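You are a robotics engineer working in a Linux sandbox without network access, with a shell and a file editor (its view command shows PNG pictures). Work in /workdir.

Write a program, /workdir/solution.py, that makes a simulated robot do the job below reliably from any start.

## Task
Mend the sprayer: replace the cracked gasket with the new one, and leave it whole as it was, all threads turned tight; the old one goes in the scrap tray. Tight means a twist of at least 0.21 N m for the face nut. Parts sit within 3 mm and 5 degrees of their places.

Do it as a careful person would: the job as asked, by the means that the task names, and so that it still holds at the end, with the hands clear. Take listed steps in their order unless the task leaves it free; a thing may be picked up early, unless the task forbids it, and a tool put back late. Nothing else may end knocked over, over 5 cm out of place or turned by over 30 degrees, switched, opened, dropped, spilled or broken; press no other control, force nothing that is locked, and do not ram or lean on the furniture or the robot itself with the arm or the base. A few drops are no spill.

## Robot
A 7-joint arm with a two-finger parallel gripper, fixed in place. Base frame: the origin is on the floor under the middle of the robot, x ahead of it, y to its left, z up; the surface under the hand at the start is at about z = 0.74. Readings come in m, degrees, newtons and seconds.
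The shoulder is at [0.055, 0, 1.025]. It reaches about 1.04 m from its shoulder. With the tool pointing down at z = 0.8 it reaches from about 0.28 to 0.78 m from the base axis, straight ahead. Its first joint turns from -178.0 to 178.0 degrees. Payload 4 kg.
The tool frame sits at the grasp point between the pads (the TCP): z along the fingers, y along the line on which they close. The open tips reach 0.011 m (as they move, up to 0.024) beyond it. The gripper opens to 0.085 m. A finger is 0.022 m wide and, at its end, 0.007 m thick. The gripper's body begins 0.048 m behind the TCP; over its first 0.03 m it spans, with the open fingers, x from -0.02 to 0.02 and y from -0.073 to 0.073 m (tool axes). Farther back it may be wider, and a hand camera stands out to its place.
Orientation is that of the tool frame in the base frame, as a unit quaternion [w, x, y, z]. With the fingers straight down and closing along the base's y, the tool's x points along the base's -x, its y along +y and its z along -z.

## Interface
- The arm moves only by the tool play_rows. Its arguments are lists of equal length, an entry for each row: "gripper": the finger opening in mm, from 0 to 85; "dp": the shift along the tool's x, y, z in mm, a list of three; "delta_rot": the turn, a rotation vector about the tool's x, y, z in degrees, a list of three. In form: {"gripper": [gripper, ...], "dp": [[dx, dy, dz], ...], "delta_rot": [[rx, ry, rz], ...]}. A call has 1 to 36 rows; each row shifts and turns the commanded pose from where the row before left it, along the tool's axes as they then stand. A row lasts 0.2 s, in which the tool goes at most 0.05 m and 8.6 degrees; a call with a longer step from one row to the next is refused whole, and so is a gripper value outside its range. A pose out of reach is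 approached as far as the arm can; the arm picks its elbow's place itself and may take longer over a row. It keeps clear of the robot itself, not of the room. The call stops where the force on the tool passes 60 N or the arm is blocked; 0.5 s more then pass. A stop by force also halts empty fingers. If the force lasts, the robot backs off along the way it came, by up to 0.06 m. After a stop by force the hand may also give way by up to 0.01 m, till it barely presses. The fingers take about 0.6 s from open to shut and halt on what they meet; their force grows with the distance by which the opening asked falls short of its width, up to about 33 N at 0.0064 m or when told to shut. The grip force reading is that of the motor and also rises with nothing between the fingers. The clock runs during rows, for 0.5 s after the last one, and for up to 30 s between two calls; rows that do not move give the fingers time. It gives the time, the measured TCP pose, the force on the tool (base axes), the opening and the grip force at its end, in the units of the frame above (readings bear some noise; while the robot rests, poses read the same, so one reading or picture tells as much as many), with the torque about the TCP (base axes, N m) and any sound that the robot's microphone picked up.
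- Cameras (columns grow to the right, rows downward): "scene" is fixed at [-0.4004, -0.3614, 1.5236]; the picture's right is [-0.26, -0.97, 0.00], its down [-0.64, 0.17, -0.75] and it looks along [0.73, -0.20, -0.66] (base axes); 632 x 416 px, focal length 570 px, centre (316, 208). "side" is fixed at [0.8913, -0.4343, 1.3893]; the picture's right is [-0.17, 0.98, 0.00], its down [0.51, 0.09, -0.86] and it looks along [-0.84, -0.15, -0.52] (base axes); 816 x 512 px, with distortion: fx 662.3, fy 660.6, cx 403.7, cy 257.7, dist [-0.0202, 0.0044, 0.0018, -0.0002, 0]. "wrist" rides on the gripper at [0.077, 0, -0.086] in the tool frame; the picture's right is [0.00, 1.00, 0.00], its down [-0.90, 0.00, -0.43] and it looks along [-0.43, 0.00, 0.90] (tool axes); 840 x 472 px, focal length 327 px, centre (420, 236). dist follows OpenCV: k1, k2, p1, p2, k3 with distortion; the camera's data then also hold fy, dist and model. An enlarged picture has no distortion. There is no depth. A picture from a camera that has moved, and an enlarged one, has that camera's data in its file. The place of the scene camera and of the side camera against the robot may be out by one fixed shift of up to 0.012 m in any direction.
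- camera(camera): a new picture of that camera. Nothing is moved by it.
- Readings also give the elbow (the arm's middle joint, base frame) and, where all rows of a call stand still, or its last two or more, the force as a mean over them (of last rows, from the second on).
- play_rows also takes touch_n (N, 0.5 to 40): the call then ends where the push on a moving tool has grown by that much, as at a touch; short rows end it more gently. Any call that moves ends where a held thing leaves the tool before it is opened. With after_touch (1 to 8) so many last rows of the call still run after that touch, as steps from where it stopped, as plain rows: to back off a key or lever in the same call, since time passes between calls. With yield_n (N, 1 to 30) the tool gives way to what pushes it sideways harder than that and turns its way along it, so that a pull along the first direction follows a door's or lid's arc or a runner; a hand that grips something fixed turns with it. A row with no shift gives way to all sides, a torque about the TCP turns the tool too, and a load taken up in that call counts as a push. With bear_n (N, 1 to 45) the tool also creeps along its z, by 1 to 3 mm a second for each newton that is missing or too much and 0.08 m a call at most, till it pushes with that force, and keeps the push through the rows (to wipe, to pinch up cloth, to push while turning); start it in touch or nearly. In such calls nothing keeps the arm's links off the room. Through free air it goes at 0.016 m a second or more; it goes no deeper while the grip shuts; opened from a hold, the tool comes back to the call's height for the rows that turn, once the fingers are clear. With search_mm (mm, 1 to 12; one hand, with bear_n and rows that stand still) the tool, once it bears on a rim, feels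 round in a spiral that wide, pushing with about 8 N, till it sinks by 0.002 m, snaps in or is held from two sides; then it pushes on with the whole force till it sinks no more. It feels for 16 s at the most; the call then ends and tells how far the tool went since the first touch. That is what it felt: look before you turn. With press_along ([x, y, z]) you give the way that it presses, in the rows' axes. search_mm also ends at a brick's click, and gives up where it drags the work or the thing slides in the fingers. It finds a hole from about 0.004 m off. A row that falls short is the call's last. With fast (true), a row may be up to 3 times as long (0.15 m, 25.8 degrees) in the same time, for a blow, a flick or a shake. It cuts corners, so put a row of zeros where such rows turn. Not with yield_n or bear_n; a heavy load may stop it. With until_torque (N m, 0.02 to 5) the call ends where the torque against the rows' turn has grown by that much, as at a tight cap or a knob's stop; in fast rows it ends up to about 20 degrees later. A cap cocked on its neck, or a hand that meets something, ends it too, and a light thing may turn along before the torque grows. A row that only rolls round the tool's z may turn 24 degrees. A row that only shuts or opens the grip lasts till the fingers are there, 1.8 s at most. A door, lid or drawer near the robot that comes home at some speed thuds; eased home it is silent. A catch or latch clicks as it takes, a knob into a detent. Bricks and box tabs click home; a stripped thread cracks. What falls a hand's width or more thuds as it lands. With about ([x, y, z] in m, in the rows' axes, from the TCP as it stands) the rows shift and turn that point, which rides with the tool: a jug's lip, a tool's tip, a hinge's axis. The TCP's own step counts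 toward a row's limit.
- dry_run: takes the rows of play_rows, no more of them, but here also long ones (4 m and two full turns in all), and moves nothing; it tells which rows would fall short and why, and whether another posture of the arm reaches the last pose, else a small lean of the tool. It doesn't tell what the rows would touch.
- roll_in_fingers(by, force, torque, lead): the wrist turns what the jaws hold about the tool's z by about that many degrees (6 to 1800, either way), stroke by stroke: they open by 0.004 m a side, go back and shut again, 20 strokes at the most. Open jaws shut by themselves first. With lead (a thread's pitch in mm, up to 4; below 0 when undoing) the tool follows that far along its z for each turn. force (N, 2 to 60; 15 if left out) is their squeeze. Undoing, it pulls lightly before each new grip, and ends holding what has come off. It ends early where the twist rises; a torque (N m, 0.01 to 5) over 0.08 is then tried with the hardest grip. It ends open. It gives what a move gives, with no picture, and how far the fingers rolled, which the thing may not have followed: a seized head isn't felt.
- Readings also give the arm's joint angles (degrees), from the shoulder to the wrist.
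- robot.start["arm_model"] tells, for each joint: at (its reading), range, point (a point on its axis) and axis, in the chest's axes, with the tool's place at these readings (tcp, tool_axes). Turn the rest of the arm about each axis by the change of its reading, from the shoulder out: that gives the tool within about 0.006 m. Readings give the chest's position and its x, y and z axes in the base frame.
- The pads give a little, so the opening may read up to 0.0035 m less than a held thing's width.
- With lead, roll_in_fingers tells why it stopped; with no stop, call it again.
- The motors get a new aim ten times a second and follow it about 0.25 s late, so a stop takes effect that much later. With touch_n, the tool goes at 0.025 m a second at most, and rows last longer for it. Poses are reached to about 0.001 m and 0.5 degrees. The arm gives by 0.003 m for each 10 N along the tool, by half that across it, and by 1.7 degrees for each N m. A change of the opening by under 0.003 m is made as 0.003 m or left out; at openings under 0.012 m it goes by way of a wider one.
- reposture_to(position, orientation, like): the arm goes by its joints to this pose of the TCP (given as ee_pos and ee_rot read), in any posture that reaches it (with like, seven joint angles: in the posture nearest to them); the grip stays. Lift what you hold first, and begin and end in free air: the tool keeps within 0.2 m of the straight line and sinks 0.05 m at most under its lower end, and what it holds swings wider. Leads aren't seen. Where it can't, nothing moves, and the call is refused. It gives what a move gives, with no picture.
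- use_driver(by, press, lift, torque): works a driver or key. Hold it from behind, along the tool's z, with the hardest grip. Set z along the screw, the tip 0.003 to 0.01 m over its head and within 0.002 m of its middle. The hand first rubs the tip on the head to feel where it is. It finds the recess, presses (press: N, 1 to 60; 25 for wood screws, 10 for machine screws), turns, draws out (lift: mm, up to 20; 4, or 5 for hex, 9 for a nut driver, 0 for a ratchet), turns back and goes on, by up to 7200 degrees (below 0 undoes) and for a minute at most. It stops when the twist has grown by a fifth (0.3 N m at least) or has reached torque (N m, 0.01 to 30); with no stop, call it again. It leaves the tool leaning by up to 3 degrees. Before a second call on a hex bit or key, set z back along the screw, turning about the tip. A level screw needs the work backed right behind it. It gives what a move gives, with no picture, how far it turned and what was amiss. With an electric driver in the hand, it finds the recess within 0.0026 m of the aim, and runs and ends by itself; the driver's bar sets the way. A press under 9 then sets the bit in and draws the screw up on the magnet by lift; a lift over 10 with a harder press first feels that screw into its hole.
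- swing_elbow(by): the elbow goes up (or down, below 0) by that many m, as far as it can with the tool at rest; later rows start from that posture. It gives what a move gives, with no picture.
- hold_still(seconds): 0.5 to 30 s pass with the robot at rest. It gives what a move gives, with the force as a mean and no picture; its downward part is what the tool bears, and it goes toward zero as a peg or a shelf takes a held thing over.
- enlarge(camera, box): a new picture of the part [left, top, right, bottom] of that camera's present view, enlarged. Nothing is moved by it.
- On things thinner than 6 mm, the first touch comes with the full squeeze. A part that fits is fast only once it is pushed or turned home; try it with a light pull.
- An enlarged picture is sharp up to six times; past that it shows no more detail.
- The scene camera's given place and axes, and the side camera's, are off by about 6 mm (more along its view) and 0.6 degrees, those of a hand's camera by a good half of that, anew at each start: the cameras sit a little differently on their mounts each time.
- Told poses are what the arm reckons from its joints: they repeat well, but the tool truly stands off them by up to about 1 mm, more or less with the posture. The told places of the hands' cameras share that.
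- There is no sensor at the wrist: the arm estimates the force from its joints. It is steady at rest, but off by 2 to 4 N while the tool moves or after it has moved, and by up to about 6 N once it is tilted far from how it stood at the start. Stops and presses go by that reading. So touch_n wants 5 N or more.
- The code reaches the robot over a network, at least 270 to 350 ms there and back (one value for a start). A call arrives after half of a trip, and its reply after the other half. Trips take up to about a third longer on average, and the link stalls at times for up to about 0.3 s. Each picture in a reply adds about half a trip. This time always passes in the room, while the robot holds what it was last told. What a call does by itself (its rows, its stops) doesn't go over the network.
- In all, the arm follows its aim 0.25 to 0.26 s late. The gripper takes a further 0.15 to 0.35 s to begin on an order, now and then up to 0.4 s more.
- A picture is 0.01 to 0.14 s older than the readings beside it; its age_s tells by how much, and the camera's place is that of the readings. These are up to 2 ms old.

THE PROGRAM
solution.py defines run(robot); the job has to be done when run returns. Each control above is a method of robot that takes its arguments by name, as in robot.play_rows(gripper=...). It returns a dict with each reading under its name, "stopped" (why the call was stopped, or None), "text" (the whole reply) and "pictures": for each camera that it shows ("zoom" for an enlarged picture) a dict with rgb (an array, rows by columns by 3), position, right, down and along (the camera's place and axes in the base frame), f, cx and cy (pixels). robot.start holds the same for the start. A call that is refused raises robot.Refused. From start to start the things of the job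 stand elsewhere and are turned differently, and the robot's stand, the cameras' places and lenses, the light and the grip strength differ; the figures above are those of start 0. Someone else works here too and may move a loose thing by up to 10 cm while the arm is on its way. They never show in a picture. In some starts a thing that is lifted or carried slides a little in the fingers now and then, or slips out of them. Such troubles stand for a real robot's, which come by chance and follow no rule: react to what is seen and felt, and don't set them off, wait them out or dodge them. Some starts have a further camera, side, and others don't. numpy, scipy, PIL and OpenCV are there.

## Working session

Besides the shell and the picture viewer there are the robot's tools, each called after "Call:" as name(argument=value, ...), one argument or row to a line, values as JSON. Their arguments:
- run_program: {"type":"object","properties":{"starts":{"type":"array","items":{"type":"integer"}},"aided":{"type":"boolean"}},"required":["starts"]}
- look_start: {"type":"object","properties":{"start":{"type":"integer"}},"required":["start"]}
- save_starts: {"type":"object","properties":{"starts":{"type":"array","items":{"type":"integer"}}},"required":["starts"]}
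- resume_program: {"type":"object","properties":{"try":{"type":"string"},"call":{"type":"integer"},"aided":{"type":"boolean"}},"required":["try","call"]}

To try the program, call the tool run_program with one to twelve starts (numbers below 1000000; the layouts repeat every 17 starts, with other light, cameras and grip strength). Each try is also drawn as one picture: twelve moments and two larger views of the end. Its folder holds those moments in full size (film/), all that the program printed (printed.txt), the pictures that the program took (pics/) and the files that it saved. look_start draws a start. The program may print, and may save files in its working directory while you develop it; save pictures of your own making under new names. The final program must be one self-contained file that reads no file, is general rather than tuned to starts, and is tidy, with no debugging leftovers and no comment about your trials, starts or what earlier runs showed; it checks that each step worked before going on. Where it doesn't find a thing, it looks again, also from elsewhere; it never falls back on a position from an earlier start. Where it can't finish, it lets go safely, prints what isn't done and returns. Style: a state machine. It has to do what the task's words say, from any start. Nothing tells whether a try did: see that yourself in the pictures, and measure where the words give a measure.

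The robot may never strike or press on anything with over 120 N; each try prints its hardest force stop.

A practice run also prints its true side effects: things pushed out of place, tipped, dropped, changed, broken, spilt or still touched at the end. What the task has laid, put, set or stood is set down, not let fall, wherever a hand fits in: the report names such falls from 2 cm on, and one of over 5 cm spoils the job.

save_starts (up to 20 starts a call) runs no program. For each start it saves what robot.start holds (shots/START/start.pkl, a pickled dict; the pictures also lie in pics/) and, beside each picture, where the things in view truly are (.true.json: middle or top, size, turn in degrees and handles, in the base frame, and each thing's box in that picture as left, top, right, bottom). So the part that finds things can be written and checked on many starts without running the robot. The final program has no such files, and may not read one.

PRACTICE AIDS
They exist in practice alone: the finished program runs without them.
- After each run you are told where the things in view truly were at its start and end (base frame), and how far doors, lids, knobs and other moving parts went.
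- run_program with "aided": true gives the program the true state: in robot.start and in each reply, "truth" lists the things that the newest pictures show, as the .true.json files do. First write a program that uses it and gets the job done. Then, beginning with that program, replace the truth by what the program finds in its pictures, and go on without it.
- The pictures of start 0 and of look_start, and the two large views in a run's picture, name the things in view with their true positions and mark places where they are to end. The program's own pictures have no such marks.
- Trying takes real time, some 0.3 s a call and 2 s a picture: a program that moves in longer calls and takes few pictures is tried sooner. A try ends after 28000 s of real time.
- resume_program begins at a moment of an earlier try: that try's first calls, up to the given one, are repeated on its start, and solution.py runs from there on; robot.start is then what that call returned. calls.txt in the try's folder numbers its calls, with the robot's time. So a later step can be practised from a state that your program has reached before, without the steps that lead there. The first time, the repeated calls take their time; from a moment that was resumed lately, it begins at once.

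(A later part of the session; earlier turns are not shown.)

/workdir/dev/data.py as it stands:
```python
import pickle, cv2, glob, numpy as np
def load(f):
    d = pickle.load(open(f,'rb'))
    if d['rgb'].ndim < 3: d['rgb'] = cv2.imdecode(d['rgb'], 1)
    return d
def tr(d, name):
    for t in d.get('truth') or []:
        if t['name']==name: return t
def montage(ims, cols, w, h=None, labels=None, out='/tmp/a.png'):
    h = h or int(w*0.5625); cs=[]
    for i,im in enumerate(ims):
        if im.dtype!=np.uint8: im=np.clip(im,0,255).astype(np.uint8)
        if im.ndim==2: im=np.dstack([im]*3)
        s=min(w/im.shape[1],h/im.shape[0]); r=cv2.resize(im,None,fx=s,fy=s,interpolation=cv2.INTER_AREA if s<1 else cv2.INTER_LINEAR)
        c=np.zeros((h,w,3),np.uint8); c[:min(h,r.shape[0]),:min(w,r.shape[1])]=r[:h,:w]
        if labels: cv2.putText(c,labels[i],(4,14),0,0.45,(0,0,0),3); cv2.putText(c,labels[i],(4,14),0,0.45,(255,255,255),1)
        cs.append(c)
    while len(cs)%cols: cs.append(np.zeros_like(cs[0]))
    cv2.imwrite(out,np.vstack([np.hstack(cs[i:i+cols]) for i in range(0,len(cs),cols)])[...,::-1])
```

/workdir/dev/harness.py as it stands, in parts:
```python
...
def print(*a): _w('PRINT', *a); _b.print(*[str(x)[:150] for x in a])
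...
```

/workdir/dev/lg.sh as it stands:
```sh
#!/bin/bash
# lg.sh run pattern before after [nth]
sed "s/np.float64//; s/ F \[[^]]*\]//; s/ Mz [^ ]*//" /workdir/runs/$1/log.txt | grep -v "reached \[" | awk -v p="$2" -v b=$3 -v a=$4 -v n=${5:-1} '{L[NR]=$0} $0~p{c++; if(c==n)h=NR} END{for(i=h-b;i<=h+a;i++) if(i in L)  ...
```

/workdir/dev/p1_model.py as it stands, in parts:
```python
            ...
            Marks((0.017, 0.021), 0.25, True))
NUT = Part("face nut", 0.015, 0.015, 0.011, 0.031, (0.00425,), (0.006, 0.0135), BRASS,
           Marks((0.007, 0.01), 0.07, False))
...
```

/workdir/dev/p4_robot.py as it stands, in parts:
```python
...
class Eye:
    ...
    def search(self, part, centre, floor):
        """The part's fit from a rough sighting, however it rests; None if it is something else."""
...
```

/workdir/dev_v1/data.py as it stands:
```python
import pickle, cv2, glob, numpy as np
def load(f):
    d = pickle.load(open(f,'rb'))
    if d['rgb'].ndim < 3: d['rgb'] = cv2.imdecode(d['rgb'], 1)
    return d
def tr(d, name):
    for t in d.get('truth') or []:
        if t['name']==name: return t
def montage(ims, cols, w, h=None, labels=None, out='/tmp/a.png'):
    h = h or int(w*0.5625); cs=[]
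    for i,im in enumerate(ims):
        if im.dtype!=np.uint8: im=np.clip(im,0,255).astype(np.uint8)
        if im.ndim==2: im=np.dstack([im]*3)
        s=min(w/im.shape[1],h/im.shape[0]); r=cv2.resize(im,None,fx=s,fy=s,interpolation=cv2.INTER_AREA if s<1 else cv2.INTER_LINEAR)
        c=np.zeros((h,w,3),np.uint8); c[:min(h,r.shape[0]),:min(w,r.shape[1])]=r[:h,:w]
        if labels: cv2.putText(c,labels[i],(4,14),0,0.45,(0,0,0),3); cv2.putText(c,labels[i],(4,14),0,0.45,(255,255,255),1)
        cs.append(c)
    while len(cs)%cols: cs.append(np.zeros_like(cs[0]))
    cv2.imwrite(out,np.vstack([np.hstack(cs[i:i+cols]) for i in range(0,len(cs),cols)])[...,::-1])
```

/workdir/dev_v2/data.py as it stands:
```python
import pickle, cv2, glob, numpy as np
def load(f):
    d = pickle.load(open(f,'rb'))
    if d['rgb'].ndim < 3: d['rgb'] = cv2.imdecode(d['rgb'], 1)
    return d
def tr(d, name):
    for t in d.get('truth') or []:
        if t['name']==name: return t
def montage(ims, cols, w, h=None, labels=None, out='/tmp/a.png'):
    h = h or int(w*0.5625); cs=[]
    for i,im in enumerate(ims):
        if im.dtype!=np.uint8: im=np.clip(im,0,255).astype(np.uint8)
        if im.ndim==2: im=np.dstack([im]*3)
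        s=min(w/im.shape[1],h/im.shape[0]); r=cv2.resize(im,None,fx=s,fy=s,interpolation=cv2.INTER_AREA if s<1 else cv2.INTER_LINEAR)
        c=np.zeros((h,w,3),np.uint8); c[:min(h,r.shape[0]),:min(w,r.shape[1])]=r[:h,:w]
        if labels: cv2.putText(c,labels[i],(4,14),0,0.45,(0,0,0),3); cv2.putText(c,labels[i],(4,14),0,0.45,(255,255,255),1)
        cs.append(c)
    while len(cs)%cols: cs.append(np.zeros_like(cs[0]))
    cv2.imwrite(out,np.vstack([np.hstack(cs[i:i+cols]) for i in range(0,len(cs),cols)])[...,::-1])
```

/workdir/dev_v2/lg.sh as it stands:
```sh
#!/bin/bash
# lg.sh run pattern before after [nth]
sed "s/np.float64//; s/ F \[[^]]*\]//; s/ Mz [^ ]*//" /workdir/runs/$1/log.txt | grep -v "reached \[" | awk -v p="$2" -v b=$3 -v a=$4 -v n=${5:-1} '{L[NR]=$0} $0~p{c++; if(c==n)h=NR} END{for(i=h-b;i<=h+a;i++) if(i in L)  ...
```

```bash
cd /workdir/dev; for s in 217 438 489 606 336 608 642 319; do echo "$s: $(grep -E '#[123] (play|repo)' ../runs/051_start$s/log.txt | sed 's/{.*}//; s/ F .*//' | awk '{$1="";$2="";print}' | tr '\n' '|') n_repo=$(grep -c ' repo ' ../runs/051_start$s/log.txt)"; done; W=250 ./lg.sh 051_start608 "fell short" 22 22 | cut -c1-230
```

```text
217:   play 21 [535.3, 139.1, 1100.1] j [135, -8, 114, -8]|  repo 0 [535.2, 138.6, 1099.8] j [3, 5, -14, -2]| n_repo=1
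438:   play 21 [536.7, 134.1, 1100.2] j [136, -8, 116, -8]|  repo 0 [536.8, 134.3, 1100.2] j [1, 6, -16, -3]| n_repo=1
489:   play 21 [536.5, 137.2, 1100.0] j [85, 13, 85, 23]|  repo 0 [536.8, 137.0, 1100.1] j [5, 5, -12, -1]| n_repo=1
606:   play 29 [419.5, -341.9, 1099.9] j [25, 14, 85, 25]|  repo 0 [419.3, -342.3, 1099.9] j [-59, 6, -16, -1]| n_repo=1
336:   play 25 [534.4, 143.6, 1099.2] j [63, 6, 52, 9]|  repo 0 [534.2, 143.2, 1099.1] j [5, 5, -12, -2]| n_repo=1
608:   play 26 [528.5, 159.4, 1099.5] j [66, 6, 53, 8]|  repo 0 [528.5, 159.2, 1099.7] j [7, 5, -13, -2]| n_repo=1
642:   play 21 [528.1, 161.8, 1100.3] j [-24, 9, -49, -11]|  repo 0 [527.7, 162.4, 1100.7] j [4, 6, -17, -3]| n_repo=1
319:   play 21 [532.0, 150.9, 1100.5] j [-18, 8, -41, -8]|  repo 0 [532.0, 151.0, 1100.2] j [-1, 6, -21, -3]| n_repo=1
#166 enlarge [311, 187, 539, 415]
fit flow disc ok e0.97 c1.00 t0.2 [505.9, 297.8, 769.4] err [-0.1, -0.2, -0.6] tt 0 tool [-0.3, -0.2, 18.4]  0.1s
STATE fit flow disc
#167 play 6  [506.4, 299.3, 925.1] j [31, 37, -5, -3] gap 45.2 40.7 
#168 play 10  [716.3, 200.8, 924.9] j [17, 61, 0, 0] gap 45.2 40.9 
#169 play 1  [714.7, 200.7, 923.6] j [17, 62, 0, 0] gap 45.2 40.6 
#170 enlarge [311, 188, 538, 416]
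fit flow disc ok e0.90 c1.00 t0.2 [714.6, 200.2, 904.4] err [-0.4, 0.2, -0.6] tt 0 tool [-0.3, -0.2, 18.5] seat [-0.5, 0.1, 52.4] 0.2s
#171 play 1  [714.9, 201.0, 911.9] j [17, 61, -1, 0] gap 45.2 40.8 
#172 enlarge [311, 188, 538, 415]
fit flow disc ok e0.89 c1.00 t0.4 [714.6, 200.3, 892.9] err [-0.4, 0.3, -1.1] tt 0 tool [-0.3, -0.1, 18.4] seat [-0.5, 0.2, 40.9] 0.1s
#173 play 1  [715.4, 200.1, 911.3] j [17, 62, 0, 0] gap 45.2 41.4 
#174 enlarge [311, 188, 539, 416]
fit flow disc ok e0.92 c1.00 t0.2 [715.0, 199.3, 892.7] err [0.0, -0.7, -0.3] tt 0 tool [-0.3, -0.1, 18.4] seat [-0.1, -0.7, 40.7] 0.2s
#175 play 1  [715.1, 200.0, 912.4] j [17, 62, 0, 0] gap 45.2 40.4 
#176 enlarge [311, 188, 539, 415]
fit flow disc ok e0.93 c1.00 t0.2 [715.0, 199.5, 893.6] err [-1.0, -0.5, -0.4] tt 0 tool [-0.3, -0.2, 18.5] seat [-0.1, -0.6, 41.6] 0.1s
#177 play 17 {'touch_n': 6} [715.4, 201.2, 893.0] j [17, 62, 0, 0] gap 45.2 41.1 stopped in row 13: TOUCH
#178 play 8 {'bear_n': 8, 'search_mm': 3, 'press_along': [0.0019791122610907327, 0.0002921641962783084, 0.9999979988753679]} [714.0, 199.6, 870.1] j [16, 61, -1, 0] gap 45.2 41.0 the tool went since the first touch: [-0.0014, -0.0
#179 play 3  [714.0, 199.7, 870.1] j [17, 61, -1, 0] gap 61.5 0.0 
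STATE find flow disc
#180 play 2  [713.7, 193.5, 917.7] j [16, 62, 0, -1] gap 85.3 0.1 
PRINT FIND: the arm fell short of its aim
STATE recover flow disc
#181 play 3  [713.7, 193.6, 917.6] j [16, 62, 0, -1] gap 85.3 0.0 
#182 play 1  [713.6, 193.5, 925.0] j [16, 62, 0, -1] gap 85.3 0.1 
#183 swin 0 {'by': 0.3} [713.7, 193.5, 924.8] j [16, 62, 0, -1] gap 85.3 0.1 out of reach, approached as far as the arm can: row 1
STATE find flow disc
#184 play 1  [715.4, 200.6, 926.0] j [17, 62, 0, 0] gap 85.3 0.1 
#185 enlarge [332, 151, 514, 333]
fit flow disc ok e0.90 c0.90 t0.3 [714.3, 199.3, 851.6] err [-0.7, -0.7, -0.4] tt 0  seat [-0.8, -0.7, -0.4] 0.1s
STATE pick flow disc
#186 play 1  [714.1, 200.2, 899.9] j [17, 62, 0, 0] gap 63.2 0.0 
#187 play 8 {'touch_n': 8} [713.6, 199.9, 870.3] j [17, 62, 0, -1] gap 63.2 0.0 
#188 enlarge [294, 204, 558, 469]
#189 play 1  [714.0, 200.1, 870.3] j [17, 62, -1, 0] gap 63.2 0.1 
#190 play 3  [714.6, 199.9, 870.8] j [17, 63, -1, 0] gap 45.2 40.8 
#191 play 8 {'touch_n': 12} [714.3, 200.2, 910.0] j [17, 62, 0, 0] gap 45.2 40.3 
STATE carry flow disc
#192 enlarge [311, 187, 539, 415]
fit flow disc ok e0.92 c1.00 t0.4 [714.0, 199.5, 890.8] err [-0.0, -0.5, -1.2] tt 0 tool [-0.5, -0.2, 18.7] seat [-1.1, -0.5, 38.8] 0.1s
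STATE fit flow disc
#193 play 1  [715.5, 200.2, 922.8] j [17, 62, -1, 0] gap 45.2 40.7 
#194 enlarge [311, 188, 538, 415]
fit flow disc ok e0.90 c1.00 t0.4 [715.4, 200.3, 905.0] err [-0.6, 0.3, -1.0] tt 0 tool [-0.4, -0.1, 18.7] seat [0.3, 0.3, 53.0] 0.2s
```

```bash
cd /workdir/dev; grep -E "STATE|PRINT|fit face nut ok" ../runs/051_start489/log.txt | awk '$1>560' | cut -c1-140 | sed 's/  */ /g; s/face nut//' | head -120
```

```text
 561.8 STATE pick spray face
 579.8 STATE carry spray face
 579.8 STATE fit spray face
 596.8 STATE find spray face
 598.5 STATE next spray face
 598.5 STATE find 
 600.8 fit  ok e0.97 c0.50 t0.0 [589.7, 299.7, 747.2] err [-0.3, 0.7, 0.2] tt 0 0.2s
 600.8 STATE pick 
 608.0 fit  ok e0.97 c1.00 t0.1 [589.9, 299.7, 746.8] err [-0.1, 0.7, -0.2] tt 0 0.1s
 618.1 STATE carry 
 618.1 fit  ok e0.99 c0.98 t0.0 [590.5, 299.1, 771.6] err [-0.5, 1.1, -0.4] tt 0 tool [-0.0, 0.2, 20.7] 0.2s
 618.1 STATE fit 
 620.4 PRINT FIT: the  slipped out of the fingers
 620.4 STATE recover 
 624.4 STATE find 
 628.9 fit  ok e0.78 c0.47 t0.6 [558.8, 333.9, 743.4] err [-1.2, 0.9, -3.6] tt 180 0.4s
 650.4 fit  ok e0.79 c0.83 t0.4 [558.2, 333.8, 742.6] err [-1.8, 0.8, -4.4] tt 180 0.3s
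 650.4 STATE pick 
 672.7 fit  ok e0.80 c0.96 t0.4 [559.2, 333.7, 743.1] err [-0.8, 0.7, -3.9] tt 180 0.3s
 686.3 fit  ok e0.88 c0.87 t179.2 [559.3, 333.4, 746.5] err [-0.7, 0.4, -0.5] tt 180 0.2s
 696.4 STATE carry 
 696.4 fit  ok e0.96 c0.77 t179.2 [559.2, 333.6, 771.7] err [-0.8, 0.6, -0.3] tt 180 tool [-5.7, 0.1, 21.5] 0.2s
 696.4 STATE park 
 710.9 fit  ok e0.99 c0.67 t89.7 [466.1, 225.6, 788.6] err [0.1, 1.6, -0.4] tt 89 tool [-5.7, 0.1, 21.5] 0.2s
 719.6 PRINT PARK: the  does not lie where it was put
 719.6 STATE recover 
 724.7 STATE find 
 731.4 fit  ok e0.90 c0.80 t88.7 [465.0, 223.3, 756.7] err [1.0, 0.3, 2.7] tt 90 0.3s
 731.4 STATE pick 
 744.8 PRINT PICK: the  is no longer there
 744.8 STATE recover 
 749.7 STATE find 
 756.1 fit  ok e0.90 c0.80 t88.7 [465.0, 223.5, 756.4] err [1.0, 0.5, 2.4] tt 90 0.2s
 756.1 STATE pick 
 769.2 fit  ok e0.96 c0.59 t90.3 [464.1, 223.8, 753.1] err [0.1, 0.8, -0.9] tt 90 0.1s
 774.2 PRINT PICK: the fingers met something on their way to the 
 774.2 STATE recover 
 778.5 STATE find 
 784.0 fit  ok e0.93 c0.81 t88.7 [464.9, 223.3, 756.3] err [0.9, 0.3, 2.3] tt 90 0.4s
 784.0 STATE pick 
 797.6 fit  ok e0.95 c0.79 t90.2 [464.7, 223.3, 753.8] err [0.7, 0.3, -0.2] tt 90 0.2s
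 805.8 PRINT PICK: the fingers did not close on the 
 805.8 STATE recover 
 811.0 STATE find 
 820.4 fit  ok e0.97 c0.65 t90.4 [451.2, 240.3, 753.4] err [-0.8, 0.3, -0.6] tt 90 0.8s
 820.4 STATE pick 
 838.2 fit  ok e0.92 c0.52 t90.4 [451.2, 240.7, 753.4] err [-0.8, 0.7, -0.6] tt 90 0.2s
 848.6 STATE carry 
 848.6 STATE park 
 865.8 fit  ok e0.87 c0.97 t1.6 [588.1, -14.3, 781.2] err [0.1, 0.7, -0.8] tt 1 tool [-6.2, 0.0, 22.6] 0.4s
 874.9 fit  ok e0.94 c1.00 t0.8 [590.6, -15.7, 747.4] err [0.6, 0.3, 0.4] tt 0 0.2s
 874.9 STATE next 
 874.9 STATE find 
 882.0 fit  ok e0.98 c0.50 t0.3 [590.4, -15.2, 747.1] err [0.4, 0.8, 0.1] tt 0 0.2s
 882.0 STATE pick 
 889.3 fit  ok e0.97 c1.00 t0.2 [590.2, -15.2, 746.7] err [0.2, 0.8, -0.3] tt 0 0.1s
 899.0 STATE carry 
 899.0 fit  ok e0.99 c1.00 t0.2 [589.4, -15.1, 771.9] err [-0.6, 0.9, -0.1] tt 0 tool [-1.3, 0.2, 19.0] 0.2s
 899.0 STATE park 
 907.4 fit  ok e0.98 c1.00 t0.3 [558.7, 164.2, 782.8] err [-0.3, 0.2, -1.2] tt 0 tool [-1.2, 0.2, 19.0] 0.1s
 916.5 fit  ok e0.98 c1.00 t0.3 [559.0, 164.9, 747.0] err [-0.0, 0.9, -0.0] tt 0 0.2s
 916.5 STATE next 
 916.5 STATE find 
 919.2 fit  ok e0.95 c0.50 t0.4 [558.9, 165.0, 747.5] err [-0.1, 1.0, 0.5] tt 0 0.2s
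 919.2 STATE pick 
 926.4 fit  ok e0.97 c1.00 t0.4 [559.1, 164.8, 747.0] err [0.1, 0.8, -0.0] tt 0 0.1s
 937.2 STATE carry 
 937.2 fit  ok e0.99 c1.00 t0.1 [558.8, 164.2, 771.9] err [-0.2, 0.2, -1.1] tt 0 tool [0.0, 0.2, 20.7] 0.1s
 937.2 STATE fit 
 939.5 PRINT FIT: the  slipped out of the fingers
 939.5 STATE recover 
 943.5 STATE find 
 945.0 fit  ok e0.98 c0.50 t0.2 [555.0, 163.6, 747.3] err [-0.0, 0.6, 0.3] tt 0 0.2s
 945.0 STATE pick 
 952.2 fit  ok e0.96 c1.00 t0.3 [554.9, 163.2, 746.8] err [-0.1, 0.2, -0.2] tt 0 0.1s
 963.3 STATE carry 
 963.3 fit  ok e0.99 c1.00 t0.1 [554.9, 162.5, 772.2] err [-0.1, 0.5, -0.8] tt 0 tool [-0.4, 0.2, 19.9] 0.1s
 963.3 STATE fit 
 968.1 fit  ok e0.99 c0.96 t0.2 [715.5, 200.9, 906.8] err [-0.5, 0.9, -1.2] tt 0 tool [-0.5, 0.2, 20.0] seat [0.6, -0.1, 28.8
 969.8 fit  ok e0.99 c0.98 t0.1 [714.0, 200.5, 897.3] err [-0.0, 0.5, -0.7] tt 0 tool [-0.2, 0.2, 19.7] seat [-0.9, -0.5, 19.
 971.5 fit  ok e0.99 c0.97 t0.2 [715.6, 201.6, 895.2] err [-0.4, 0.6, 0.2] tt 0 tool [-0.1, 0.2, 19.6] seat [0.8, 0.5, 17.1] 
 973.1 fit  ok e0.99 c0.97 t0.1 [714.8, 200.8, 896.0] err [-0.2, 0.8, -0.0] tt 0 tool [-0.2, 0.2, 19.7] seat [-0.0, -0.2, 17.
 978.8 STATE screw 
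 1169.7 fit  ok e0.96 c1.00 t0.5 [715.0, 201.1, 878.4] err [0.0, 1.1, 0.4] tt 0 seat [0.1, 0.0, 0.3] 0.2s
 1169.7 STATE find 
 1171.8 fit  ok e0.98 c1.00 t0.5 [715.0, 201.0, 878.5] err [0.0, 1.0, 0.5] tt 0 seat [0.2, -0.0, 0.5] 0.1s
 1171.8 STATE next 
 1171.8 STATE tighten 
 1232.5 PRINT TIGHTEN: the nut bears 0.63 N m
 1232.5 STATE next 
 1232.5 STATE inspect 
 1237.8 fit  ok e0.98 c1.00 t0.4 [714.9, 200.8, 878.4] err [-0.1, 0.8, 0.4] tt 0 seat [0.1, -0.2, 0.4] 0.1s
 1246.2 PRINT Done: the sprayer is mended.
```

Call:
run_program(
  starts=[700,701,702,703,704,705,706,707,708,709,710,711],
  aided=true,
)

```text
start 700: the program ran to its end; ended at 877 s after 293 calls; force stops 0; side effects: none; picture: runs/052_start700/film.png
truly, at the start (base frame, m): new gasket middle [0.267, -0.503, 0.76], turned -176.0 degrees; spray face middle [0.35, -0.615, 0.864], turned -180.0 degrees; face nut middle [0.35, -0.615, 0.878], turned -180.0 degrees; cracked gasket middle [0.35, -0.615, 0.844], turned -180.0 degrees; scrap top [0.179, -0.649, 0.744], turned 163.0 degrees; gasket peg middle [0.267, -0.503, 0.753], turned -176.0 degrees
truly, at the end (base frame, m): new gasket middle [0.351, -0.615, 0.844], turned -174.0 degrees; spray face middle [0.35, -0.615, 0.864], turned 178.0 degrees; face nut middle [0.35, -0.615, 0.878], turned 167.0 degrees; cracked gasket middle [0.178, -0.651, 0.748], turned 166.0 degrees; scrap top [0.179, -0.649, 0.744], turned 163.0 degrees; scrap tray middle [0.179, -0.649, 0.752], turned 163.0 degrees; leaflet middle [0.273, -0.883, 0.873], turned -175.0 degrees; gasket peg middle [0.267, -0.503, 0.753], turned -176.0 degrees
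UNSCREW: the arm fell short of its aim
RECOVER: the arm fell short of its aim
TIGHTEN: the nut bears 0.81 N m
Done: the sprayer is mended.

start 701: the program ran to its end; ended at 815 s after 268 calls; force stops 0; side effects: none; picture: runs/052_start701/film.png
truly, at the start (base frame, m): new gasket middle [0.186, -0.565, 0.76], turned 160.0 degrees; flow disc middle [0.35, -0.615, 0.852], turned -180.0 degrees; spray face middle [0.35, -0.615, 0.864], turned -180.0 degrees; face nut middle [0.35, -0.615, 0.878], turned -180.0 degrees; cracked gasket middle [0.35, -0.615, 0.844], turned -180.0 degrees; scrap top [0.081, -0.702, 0.744], turned -178.0 degrees; gasket peg middle [0.186, -0.565, 0.753], turned 160.0 degrees
truly, at the end (base frame, m): new gasket middle [0.351, -0.615, 0.844], turned 171.0 degrees; flow disc middle [0.35, -0.615, 0.852], turned 179.0 degrees; spray face middle [0.35, -0.616, 0.864], turned 178.0 degrees; face nut middle [0.35, -0.615, 0.878], turned -170.0 degrees; cracked gasket middle [0.081, -0.702, 0.748], turned 157.0 degrees; scrap top [0.082, -0.703, 0.744], turned -178.0 degrees; scrap tray middle [0.082, -0.703, 0.752], turned -178.0 degrees; gasket peg middle [0.186, -0.565, 0.753], turned 160.0 degrees; leaflet middle [0.247, -0.901, 0.873], turned 176.0 degrees
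TIGHTEN: the nut bears 0.65 N m
Done: the sprayer is mended.

start 702: the program ran to its end; ended at 861 s after 264 calls; force stops 0; side effects: none; picture: runs/052_start702/film.png
truly, at the start (base frame, m): new gasket middle [0.323, -0.481, 0.76], turned -115.0 degrees; flow disc middle [0.505, -0.506, 0.852], turned -135.0 degrees; spray face middle [0.505, -0.506, 0.864], turned -135.0 degrees; face nut middle [0.505, -0.506, 0.878], turned -135.0 degrees; cracked gasket middle [0.505, -0.506, 0.844], turned -135.0 degrees; scrap top [0.366, -0.69, 0.744], turned -109.0 degrees; gasket peg middle [0.323, -0.481, 0.753], turned -115.0 degrees
truly, at the end (base frame, m): new gasket middle [0.506, -0.505, 0.844], turned -103.0 degrees; flow disc middle [0.506, -0.505, 0.852], turned -136.0 degrees; spray face middle [0.505, -0.505, 0.864], turned -137.0 degrees; face nut middle [0.505, -0.506, 0.878], turned -130.0 degrees; cracked gasket middle [0.369, -0.691, 0.748], turned -152.0 degrees; scrap top [0.366, -0.69, 0.744], turned -109.0 degrees; scrap tray middle [0.366, -0.69, 0.752], turned -109.0 degrees; leaflet middle [0.598, -0.788, 0.873], turned -136.0 degrees; gasket peg middle [0.323, -0.481, 0.753], turned -115.0 degrees
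TIGHTEN: the nut bears 0.77 N m
Done: the sprayer is mended.

start 703: the program ran to its end; ended at 938 s after 330 calls; force stops 0; side effects: none; picture: runs/052_start703/film.png
truly, at the start (base frame, m): new gasket middle [0.032, -0.564, 0.76], turned -163.0 degrees; spray face middle [0.3, -0.615, 0.864], turned -180.0 degrees; face nut middle [0.3, -0.615, 0.878], turned -180.0 degrees; cracked gasket middle [0.3, -0.615, 0.844], turned -180.0 degrees; scrap top [0.07, -0.695, 0.744], turned 180.0 degrees; gasket peg middle [0.032, -0.564, 0.753], turned -163.0 degrees
truly, at the end (base frame, m): new gasket middle [0.3, -0.615, 0.844], turned -144.0 degrees; flow disc middle [0.3, -0.615, 0.852], turned 179.0 degrees; spray face middle [0.3, -0.615, 0.864], turned -175.0 degrees; face nut middle [0.3, -0.615, 0.878], turned 50.0 degrees; cracked gasket middle [0.07, -0.697, 0.748], turned 160.0 degrees; scrap top [0.07, -0.695, 0.744], turned -180.0 degrees; scrap tray middle [0.07, -0.695, 0.752], turned -180.0 degrees; gasket peg middle [0.032, -0.564, 0.753], turned -163.0 degrees; leaflet middle [0.323, -0.873, 0.873], turned 177.0 degrees
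PARK: the face nut slipped out of the fingers
PICK: the spray face is no longer there
PICK: the spray face slipped out of the fingers
TIGHTEN: the nut bears 0.56 N m
Done: the sprayer is mended.

start 704: the program ran to its end; ended at 978 s after 345 calls; force stops 0; side effects: none; picture: runs/052_start704/film.png
truly, at the start (base frame, m): new gasket middle [0.13, -0.492, 0.76], turned 176.0 degrees; flow disc middle [0.2, -0.615, 0.852], turned -180.0 degrees; spray face middle [0.2, -0.615, 0.864], turned -180.0 degrees; face nut middle [0.2, -0.615, 0.878], turned -180.0 degrees; cracked gasket middle [0.2, -0.615, 0.844], turned -180.0 degrees; scrap top [-0.019, -0.642, 0.744], turned -173.0 degrees; gasket peg middle [0.13, -0.492, 0.753], turned 176.0 degrees
truly, at the end (base frame, m): new gasket middle [0.2, -0.615, 0.844], turned -42.0 degrees; flow disc middle [0.2, -0.616, 0.852], turned 177.0 degrees; spray face middle [0.2, -0.616, 0.864], turned 178.0 degrees; face nut middle [0.2, -0.615, 0.878], turned 179.0 degrees; cracked gasket middle [-0.02, -0.645, 0.748], turned 160.0 degrees; scrap top [-0.019, -0.643, 0.744], turned -173.0 degrees; scrap tray middle [-0.019, -0.643, 0.752], turned -173.0 degrees; leaflet middle [0.111, -0.903, 0.873], turned -178.0 degrees; gasket peg middle [0.13, -0.492, 0.753], turned 175.0 degrees
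FIT: the new gasket slipped out of the fingers
PICK: the new gasket slipped out of the fingers
FIT: the flow disc slipped out of the fingers
TIGHTEN: the nut bears 0.63 N m
Done: the sprayer is mended.

start 705: the program ran to its end; ended at 838 s after 272 calls; force stops 0; side effects: none; picture: runs/052_start705/film.png
truly, at the start (base frame, m): new gasket middle [0.121, -0.527, 0.76], turned -165.0 degrees; flow disc middle [0.3, -0.615, 0.852], turned -180.0 degrees; spray face middle [0.3, -0.615, 0.864], turned -180.0 degrees; face nut middle [0.3, -0.615, 0.878], turned -180.0 degrees; cracked gasket middle [0.3, -0.615, 0.844], turned -180.0 degrees; scrap top [0.034, -0.69, 0.744], turned 164.0 degrees
truly, at the end (base frame, m): new gasket middle [0.301, -0.616, 0.844], turned -151.0 degrees; flow disc middle [0.3, -0.616, 0.852], turned 179.0 degrees; spray face middle [0.3, -0.616, 0.864], turned 179.0 degrees; face nut middle [0.3, -0.615, 0.878], turned -174.0 degrees; cracked gasket middle [0.033, -0.692, 0.748], turned 157.0 degrees; scrap top [0.034, -0.69, 0.744], turned 163.0 degrees; scrap tray middle [0.034, -0.69, 0.752], turned 163.0 degrees; gasket peg middle [0.121, -0.527, 0.753], turned -165.0 degrees; leaflet middle [0.424, -0.81, 0.873], turned -171.0 degrees
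TIGHTEN: the nut bears 0.49 N m
Done: the sprayer is mended.

start 706: the program ran to its end; ended at 894 s after 301 calls; force stops 0; side effects: none; picture: runs/052_start706/film.png
truly, at the start (base frame, m): new gasket middle [-0.005, -0.545, 0.76], turned 180.0 degrees; flow disc middle [0.2, -0.615, 0.852], turned -180.0 degrees; spray face middle [0.2, -0.615, 0.864], turned -180.0 degrees; face nut middle [0.2, -0.615, 0.878], turned -180.0 degrees; cracked gasket middle [0.2, -0.615, 0.844], turned -180.0 degrees; scrap top [0.01, -0.704, 0.744], turned -164.0 degrees; gasket peg middle [-0.005, -0.545, 0.753], turned 180.0 degrees
truly, at the end (base frame, m): new gasket middle [0.2, -0.616, 0.844], turned -157.0 degrees; flow disc middle [0.2, -0.616, 0.852], turned 178.0 degrees; spray face middle [0.199, -0.615, 0.864], turned 177.0 degrees; face nut middle [0.2, -0.615, 0.878], turned 178.0 degrees; cracked gasket middle [0.01, -0.706, 0.748], turned 163.0 degrees; scrap top [0.01, -0.704, 0.744], turned -164.0 degrees; scrap tray middle [0.01, -0.704, 0.752], turned -164.0 degrees; gasket peg middle [-0.005, -0.545, 0.753], turned 180.0 degrees; leaflet middle [0.244, -0.919, 0.873], turned -173.0 degrees
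PICK: the spray face slipped out of the fingers
PICK: the fingers did not close on the face nut
TIGHTEN: the nut bears 0.60 N m
Done: the sprayer is mended.

start 707: the program ran to its end; ended at 855 s after 278 calls; force stops 0; side effects: none; picture: runs/052_start707/film.png
truly, at the start (base frame, m): new gasket middle [0.149, -0.503, 0.76], turned 141.0 degrees; flow disc middle [0.3, -0.615, 0.852], turned -180.0 degrees; spray face middle [0.3, -0.615, 0.864], turned -180.0 degrees; face nut middle [0.3, -0.615, 0.878], turned -180.0 degrees; cracked gasket middle [0.3, -0.615, 0.844], turned -180.0 degrees; scrap top [0.025, -0.691, 0.744], turned -152.0 degrees; gasket peg middle [0.149, -0.503, 0.753], turned 141.0 degrees
truly, at the end (base frame, m): new gasket middle [0.3, -0.615, 0.844], turned 152.0 degrees; flow disc middle [0.3, -0.615, 0.852], turned 179.0 degrees; spray face middle [0.3, -0.616, 0.864], turned -178.0 degrees; face nut middle [0.3, -0.615, 0.878], turned -14.0 degrees; cracked gasket middle [0.025, -0.692, 0.748], turned 156.0 degrees; scrap top [0.025, -0.692, 0.744], turned -152.0 degrees; scrap tray middle [0.025, -0.692, 0.752], turned -152.0 degrees; gasket peg middle [0.149, -0.503, 0.753], turned 141.0 degrees; leaflet middle [0.404, -0.797, 0.873], turned -170.0 degrees
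TIGHTEN: the nut bears 0.63 N m
Done: the sprayer is mended.

start 708: the program ran to its end; ended at 839 s after 278 calls; force stops 0; side effects: none; picture: runs/052_start708/film.png
truly, at the start (base frame, m): new gasket middle [0.355, -0.547, 0.76], turned -103.0 degrees; flow disc middle [0.576, -0.435, 0.852], turned -135.0 degrees; spray face middle [0.576, -0.435, 0.864], turned -135.0 degrees; face nut middle [0.576, -0.435, 0.878], turned -135.0 degrees; cracked gasket middle [0.576, -0.435, 0.844], turned -135.0 degrees; scrap top [0.453, -0.669, 0.744], turned -132.0 degrees
truly, at the end (base frame, m): new gasket middle [0.576, -0.435, 0.844], turned -83.0 degrees; flow disc middle [0.576, -0.435, 0.852], turned -136.0 degrees; spray face middle [0.576, -0.436, 0.864], turned -136.0 degrees; face nut middle [0.576, -0.435, 0.878], turned -145.0 degrees; cracked gasket middle [0.455, -0.673, 0.748], turned -155.0 degrees; scrap top [0.453, -0.669, 0.744], turned -132.0 degrees; scrap tray middle [0.453, -0.669, 0.752], turned -132.0 degrees; gasket peg middle [0.355, -0.547, 0.753], turned -103.0 degrees; leaflet middle [0.758, -0.663, 0.873], turned -136.0 degrees
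PICK: the fingers did not close on the face nut
TIGHTEN: the nut bears 0.66 N m
Done: the sprayer is mended.

start 709: the program ran to its end; ended at 966 s after 348 calls; force stops 0; side effects: none; picture: runs/052_start709/film.png
truly, at the start (base frame, m): new gasket middle [0.049, -0.536, 0.76], turned 152.0 degrees; flow disc middle [0.3, -0.615, 0.852], turned -180.0 degrees; spray face middle [0.3, -0.615, 0.864], turned -180.0 degrees; face nut middle [0.3, -0.615, 0.878], turned -180.0 degrees; cracked gasket middle [0.3, -0.615, 0.844], turned -180.0 degrees; scrap top [0.039, -0.733, 0.744], turned 146.0 degrees
truly, at the end (base frame, m): new gasket middle [0.301, -0.615, 0.844], turned 173.0 degrees; flow disc middle [0.3, -0.615, 0.852], turned 179.0 degrees; spray face middle [0.3, -0.616, 0.864], turned 153.0 degrees; face nut middle [0.3, -0.615, 0.878], turned -174.0 degrees; cracked gasket middle [0.039, -0.735, 0.748], turned 157.0 degrees; scrap top [0.039, -0.733, 0.744], turned 146.0 degrees; scrap tray middle [0.039, -0.733, 0.752], turned 146.0 degrees; gasket peg middle [0.049, -0.536, 0.753], turned 152.0 degrees; leaflet middle [0.396, -0.863, 0.873], turned -171.0 degrees
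PARK: the spray face slipped out of the fingers
TIGHTEN: the nut bears 0.48 N m
Done: the sprayer is mended.

start 710: the program ran to its end; ended at 892 s after 304 calls; force stops 0; side effects: none; picture: runs/052_start710/film.png
truly, at the start (base frame, m): new gasket middle [0.76, -0.1, 0.76], turned -100.0 degrees; flow disc middle [0.715, 0.2, 0.852], turned -90.0 degrees; spray face middle [0.715, 0.2, 0.864], turned -90.0 degrees; face nut middle [0.715, 0.2, 0.878], turned -90.0 degrees; cracked gasket middle [0.715, 0.2, 0.844], turned -90.0 degrees; scrap top [0.759, 0.052, 0.744], turned -95.0 degrees
truly, at the end (base frame, m): new gasket middle [0.714, 0.2, 0.844], turned -77.0 degrees; flow disc middle [0.715, 0.2, 0.852], turned -89.0 degrees; spray face middle [0.715, 0.2, 0.864], turned -108.0 degrees; face nut middle [0.715, 0.2, 0.878], turned 68.0 degrees; cracked gasket middle [0.76, 0.053, 0.748], turned -102.0 degrees; scrap top [0.759, 0.052, 0.744], turned -95.0 degrees; scrap tray middle [0.759, 0.052, 0.752], turned -95.0 degrees; gasket peg middle [0.76, -0.1, 0.753], turned -100.0 degrees; leaflet middle [0.959, 0.227, 0.873], turned -94.0 degrees
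PICK: the flow disc is no longer there
FIT: the spray face slipped out of the fingers
TIGHTEN: the nut bears 0.88 N m
Done: the sprayer is mended.

start 711: the program ran to its end; ended at 856 s after 285 calls; force stops 0; side effects: none; picture: runs/052_start711/film.png
truly, at the start (base frame, m): new gasket middle [0.022, -0.484, 0.76], turned 165.0 degrees; flow disc middle [0.2, -0.615, 0.852], turned -180.0 degrees; spray face middle [0.2, -0.615, 0.864], turned -180.0 degrees; face nut middle [0.2, -0.615, 0.878], turned -180.0 degrees; cracked gasket middle [0.2, -0.615, 0.844], turned -180.0 degrees; scrap top [0.049, -0.699, 0.744], turned -154.0 degrees; gasket peg middle [0.022, -0.484, 0.753], turned 165.0 degrees
truly, at the end (base frame, m): new gasket middle [0.2, -0.615, 0.844], turned -179.0 degrees; flow disc middle [0.2, -0.616, 0.852], turned 179.0 degrees; spray face middle [0.2, -0.616, 0.864], turned 177.0 degrees; face nut middle [0.2, -0.615, 0.878], turned 1.0 degrees; cracked gasket middle [0.043, -0.7, 0.748], turned 166.0 degrees; scrap top [0.041, -0.699, 0.744], turned -155.0 degrees; scrap tray middle [0.041, -0.699, 0.752], turned -155.0 degrees; leaflet middle [0.092, -0.928, 0.873], turned 180.0 degrees; gasket peg middle [0.022, -0.484, 0.753], turned 165.0 degrees
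TIGHTEN: the nut bears 0.66 N m
Done: the sprayer is mended.
```

```bash
cd /workdir/dev; W=330 ./lg.sh 052_start700 "UNSCREW: the arm" 9 16 | cut -c1-300; echo; grep -A22 "STATE scrap" ../runs/052_start711/log.txt | cut -c9-165 | grep -v reached | head -24; python - <<'E'
from data import *
last=None
for f in sorted(glob.glob('../runs/052_start711/v*.pkl')):
    t=tr(load(f),'scrap tray')
    if t and t['centre']!=last: last=t['centre']; print(f[-8:],last,t['yaw'])
E
```

```text
#36 play 20  [351.0, -615.0, 925.8] j [-63, 60, 8, 3] gap 84.8 0.0 
#37 enlarge [321, 162, 527, 368]
fit face nut ok e0.95 c1.00 t0.2 [350.2, -615.6, 887.2] err [0.2, -0.6, 1.2] tt 0  seat [-0.0, 0.1, 7.7] 0.1s
STATE unscrew face nut
#38 play 1  [350.7, -615.1, 936.9] j [-63, 60, 8, 2] gap 45.9 0.0 
#39 play 8 {'touch_n': 8} [350.6, -615.2, 905.7] j [-63, 60, 8, 2] gap 45.9 0.1 
#40 enlarge [300, 201, 549, 451]
#41 play 3  [350.1, -614.5, 905.2] j [-62, 60, 8, 2] gap 30.0 42.9 
#42 play 2 {'touch_n': 12} [350.2, -614.7, 905.2] j [-63, 61, 8, 2] gap 30.0 42.9 
PRINT UNSCREW: the arm fell short of its aim
STATE recover face nut
#43 play 2 {'touch_n': 12} [350.3, -614.8, 905.2] j [-63, 61, 8, 2] gap 30.0 43.1 
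PRINT RECOVER: the arm fell short of its aim
STATE recover face nut
#44 play 2 {'touch_n': 12} [350.3, -615.0, 905.2] j [-63, 62, 8, 2] gap 30.0 42.6 stops so far: 1 / stopped in row 2: the arm was blocked; the commanded pose is now the measured one
#45 play 3  [350.5, -614.6, 906.0] j [-63, 62, 8, 2] gap 44.0 0.0 stops so far: 1
#46 play 3  [350.5, -614.6, 905.9] j [-63, 62, 8, 2] gap 46.7 0.0 stops so far: 1
#47 play 1  [349.3, -614.1, 925.6] j [-63, 62, 8, 2] gap 46.7 0.2 stops so far: 1
#48 swin 0 {'by': 0.3} [349.6, -614.0, 925.5] j [-63, 62, 8, 2] gap 46.7 0.0 out of reach, approached as far as the arm can: row 1 / stops so far: 1
STATE find face nut
#49 play 1  [351.2, -615.5, 926.3] j [-63, 60, 8, 3] gap 84.8 0.1 stops so far: 1
#50 enlarge [321, 163, 526, 367]
fit face nut ok e0.98 c1.00 t0.2 [350.2, -615.9, 887.2] err [0.2, -0.9, 1.2] tt 0  seat [0.0, -0.2, 7.6] 0.2s
STATE unscrew face nut
#51 play 1  [350.3, -614.9, 936.7] j [-63, 60, 8, 2] gap 45.9 0.0 stops so far: 1
#52 play 8 {'touch_n': 8} [351.0, -615.3, 906.6] j [-63, 61, 8, 3] gap 45.9 0.0 stops so far: 1

STATE scrap cracked gasket
   #109 play 1  [198.2, -615.4, 923.9] j [-71, 50, 17, 8] F [-0.3, -1.9, -1.3] Mz -0.07 gap 50.4 42.3 
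   #110 play 7  [49.9, -675.6, 925.8] j [-86, 59, 20, 6] F [1.4, -0.8, -0.7] Mz -0.07 gap 50.4 42.1 
   #111 camera 
   #112 play 1  [50.3, -699.3, 925.4] j [-88, 65, 19, 4] F [-0.3, -1.9, 0.3] Mz -0.07 gap 50.4 42.4 
   #113 play 5  [50.4, -698.6, 799.6] j [-87, 69, 18, 7] F [-0.1, -0.8, -0.6] Mz -0.02 gap 50.4 42.1 
   #114 enlarge [310, 189, 526, 405]
      fit cracked gasket ok e0.93 c1.00 t0.1 [49.4, -698.5, 781.9] err [-1.6, 0.5, -0.1] tt 0 tool [0.0, 0.3, 17.6]  0.2s
   #115 play 20 {'touch_n': 6} [50.6, -699.9, 765.2] j [-86, 71, 18, 7] F [1.1, -0.3, 3.3] Mz -0.03 gap 50.4 42.9 
   #116 play 3  [50.5, -699.2, 761.7] j [-86, 71, 18, 7] F [0.6, -0.6, 0.3] Mz -0.04 gap 66.3 0.1 
   #117 play 2  [50.4, -699.0, 811.9] j [-87, 68, 18, 6] F [-1.2, 0.3, -0.5] Mz -0.06 gap 66.3 0.1 
   #118 enlarge [337, 160, 500, 323]
      fit cracked gasket ok e1.00 c1.00 t0.1 [41.8, -699.5, 747.8] err [-1.2, 0.5, -0.2] tt 0   0.2s
   #119 camera 
STATE next cracked gasket
STATE find new gasket
   #120 play 3  [50.1, -699.2, 924.8] j [-88, 65, 18, 4] F [-0.3, -1.4, -0.7] Mz 0.03 gap 85.3 0.1 
   #121 play 6  [23.6, -483.0, 924.2] j [-81, 30, 20, 11] F [0.5, -1.3, 0.3] Mz -0.03 gap 85.3 0.2 
   #122 camera 
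v002.pkl [0.049, -0.699, 0.752] -154.0
v118.pkl [0.041, -0.699, 0.752] -155.0
```

```bash
cd /workdir/dev; grep -E "#(4[0-9]|5[0-9]|6[0-2]) " ../runs/052_start700/log.txt | sed 's/np.float64//g' | cut -c9-260 | grep -v enlarge; python - <<'E'
import glob,re,numpy as np
R=[]
for f in glob.glob('../runs/05[12]_*/log.txt'):
    for l in open(f):
        m=re.search(r'reached \[(.*?)\] reading \[(.*?)\]',l)
        if m: R.append([float(x) for x in (m.group(1)+','+m.group(2)).split(',')])
R=np.array(R); e=R[:,:3]+R[:,3:]; print(len(R),e.mean(0),e.std(0),np.percentile(np.abs(e),[99,100],axis=0))
E
grep -h -A7 "STATE unscrew" ../runs/0[345]*/log.txt | grep "play 2 {'touch_n': 12" | sed 's/.*F \[[^,]*,[^,]*, //; s/\].*gap [^ ]* [^ ]*//' | cut -c1-60 | sort | uniq -c | head -20
```

```text
   #41 play 3  [350.1, -614.5, 905.2] j [-62, 60, 8, 2] F [-0.1, 1.6, 0.9] Mz -0.07 gap 30.0 42.9 
   #42 play 2 {'touch_n': 12} [350.2, -614.7, 905.2] j [-63, 61, 8, 2] F [1.8, 0.2, -8.9] Mz -0.08 gap 30.0 42.9 
   #43 play 2 {'touch_n': 12} [350.3, -614.8, 905.2] j [-63, 61, 8, 2] F [3.8, -4.6, -9.8] Mz -0.09 gap 30.0 43.1 
   #44 play 2 {'touch_n': 12} [350.3, -615.0, 905.2] j [-63, 62, 8, 2] F [-0.6, 2.3, 0.9] Mz -0.1 gap 30.0 42.6 stops so far: 1 / stopped in row 2: the arm was blocked; the commanded pose is now the measured one
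   #45 play 3  [350.5, -614.6, 906.0] j [-63, 62, 8, 2] F [0.5, -1.7, 0.0] Mz -0.05 gap 44.0 0.0 stops so far: 1
   #46 play 3  [350.5, -614.6, 905.9] j [-63, 62, 8, 2] F [0.6, -1.7, -0.1] Mz -0.05 gap 46.7 0.0 stops so far: 1
   #47 play 1  [349.3, -614.1, 925.6] j [-63, 62, 8, 2] F [1.0, -0.3, -0.6] Mz -0.04 gap 46.7 0.2 stops so far: 1
   #48 swin 0 {'by': 0.3} [349.6, -614.0, 925.5] j [-63, 62, 8, 2] F [1.1, -0.2, -0.1] Mz -0.05 gap 46.7 0.0 out of reach, approached as far as the arm can: row 1 / stops so far: 1
   #49 play 1  [351.2, -615.5, 926.3] j [-63, 60, 8, 3] F [1.0, 1.6, -0.9] Mz -0.1 gap 84.8 0.1 stops so far: 1
   #51 play 1  [350.3, -614.9, 936.7] j [-63, 60, 8, 2] F [1.2, -0.1, 1.1] Mz -0.1 gap 45.9 0.0 stops so far: 1
   #52 play 8 {'touch_n': 8} [351.0, -615.3, 906.6] j [-63, 61, 8, 3] F [0.5, -0.6, 0.4] Mz -0.19 gap 45.9 0.0 stops so far: 1
   #54 play 1  [350.9, -615.4, 906.9] j [-63, 61, 8, 3] F [0.5, -0.7, 0.2] Mz -0.19 gap 45.9 0.1 stops so far: 1
   #55 play 3  [350.6, -615.5, 906.2] j [-63, 61, 8, 2] F [0.8, 0.0, 0.2] Mz -0.02 gap 30.0 42.6 stops so far: 1
   #56 play 2 {'touch_n': 12} [350.6, -615.5, 906.2] j [-63, 61, 8, 2] F [0.4, 0.4, -0.5] Mz 0.05 gap 30.0 42.6 stops so far: 1 / stopped in row 2: TOUCH
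   #57 play 1  [350.6, -615.5, 906.2] j [-63, 61, 8, 2] F [0.6, 0.3, -0.6] Mz 0.05 gap 30.0 42.8 stops so far: 1
   #58 roll 0 {'by': (-1080.0), 'lead': (-1.25), 'force': 30, 'torque': 1.0} [350.7, -615.3, 911.8] j [-69, 61, -16, 156] F [-0.1, -2.3, -1.8] Mz -0.11 gap 30.0 42.8 stops so far: 1 / fingers rolled: -160.0 / strokes: 2 / stopped: it has come off its t
   #59 play 2 {'touch_n': 12} [350.6, -615.4, 920.2] j [-68, 61, -16, 156] F [0.3, -0.4, -1.9] Mz -0.28 gap 30.0 42.1 stops so far: 1
   #61 play 1  [350.4, -615.1, 926.0] j [-68, 61, -16, 156] F [1.2, 0.2, -0.2] Mz -0.05 gap 30.0 43.1 stops so far: 1
   #62 play 19  [484.5, -527.9, 926.5] j [-50, 60, 7, 2] F [1.5, 0.6, -1.6] Mz -0.13 gap 30.0 42.6 stops so far: 1
1056 [-0.01960227  0.0188447  -0.08191288] [0.546272   0.52825021 0.92784398] [[1.5  1.5  3.69]
 [4.5  2.   6.9 ]]
      2 -0.1 
      1 -0.1 stopped in row 2: TOUCH
      2 -0.2 
      2 -0.3 
      3 -0.4 
      1 -0.5 
      1 -0.5 stops so far: 1 / stopped in row 2: TOUCH
      2 -0.6 
      1 -0.7 
      4 -0.8 
      2 -0.9 
      1 -0.9 stopped in row 2: TOUCH
      1 -1.0 
      3 -1.1 
      1 -1.2 
      2 -1.3 
      1 -1.4 
      2 -1.5 
      1 -1.6 
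      1 -1.7 
```

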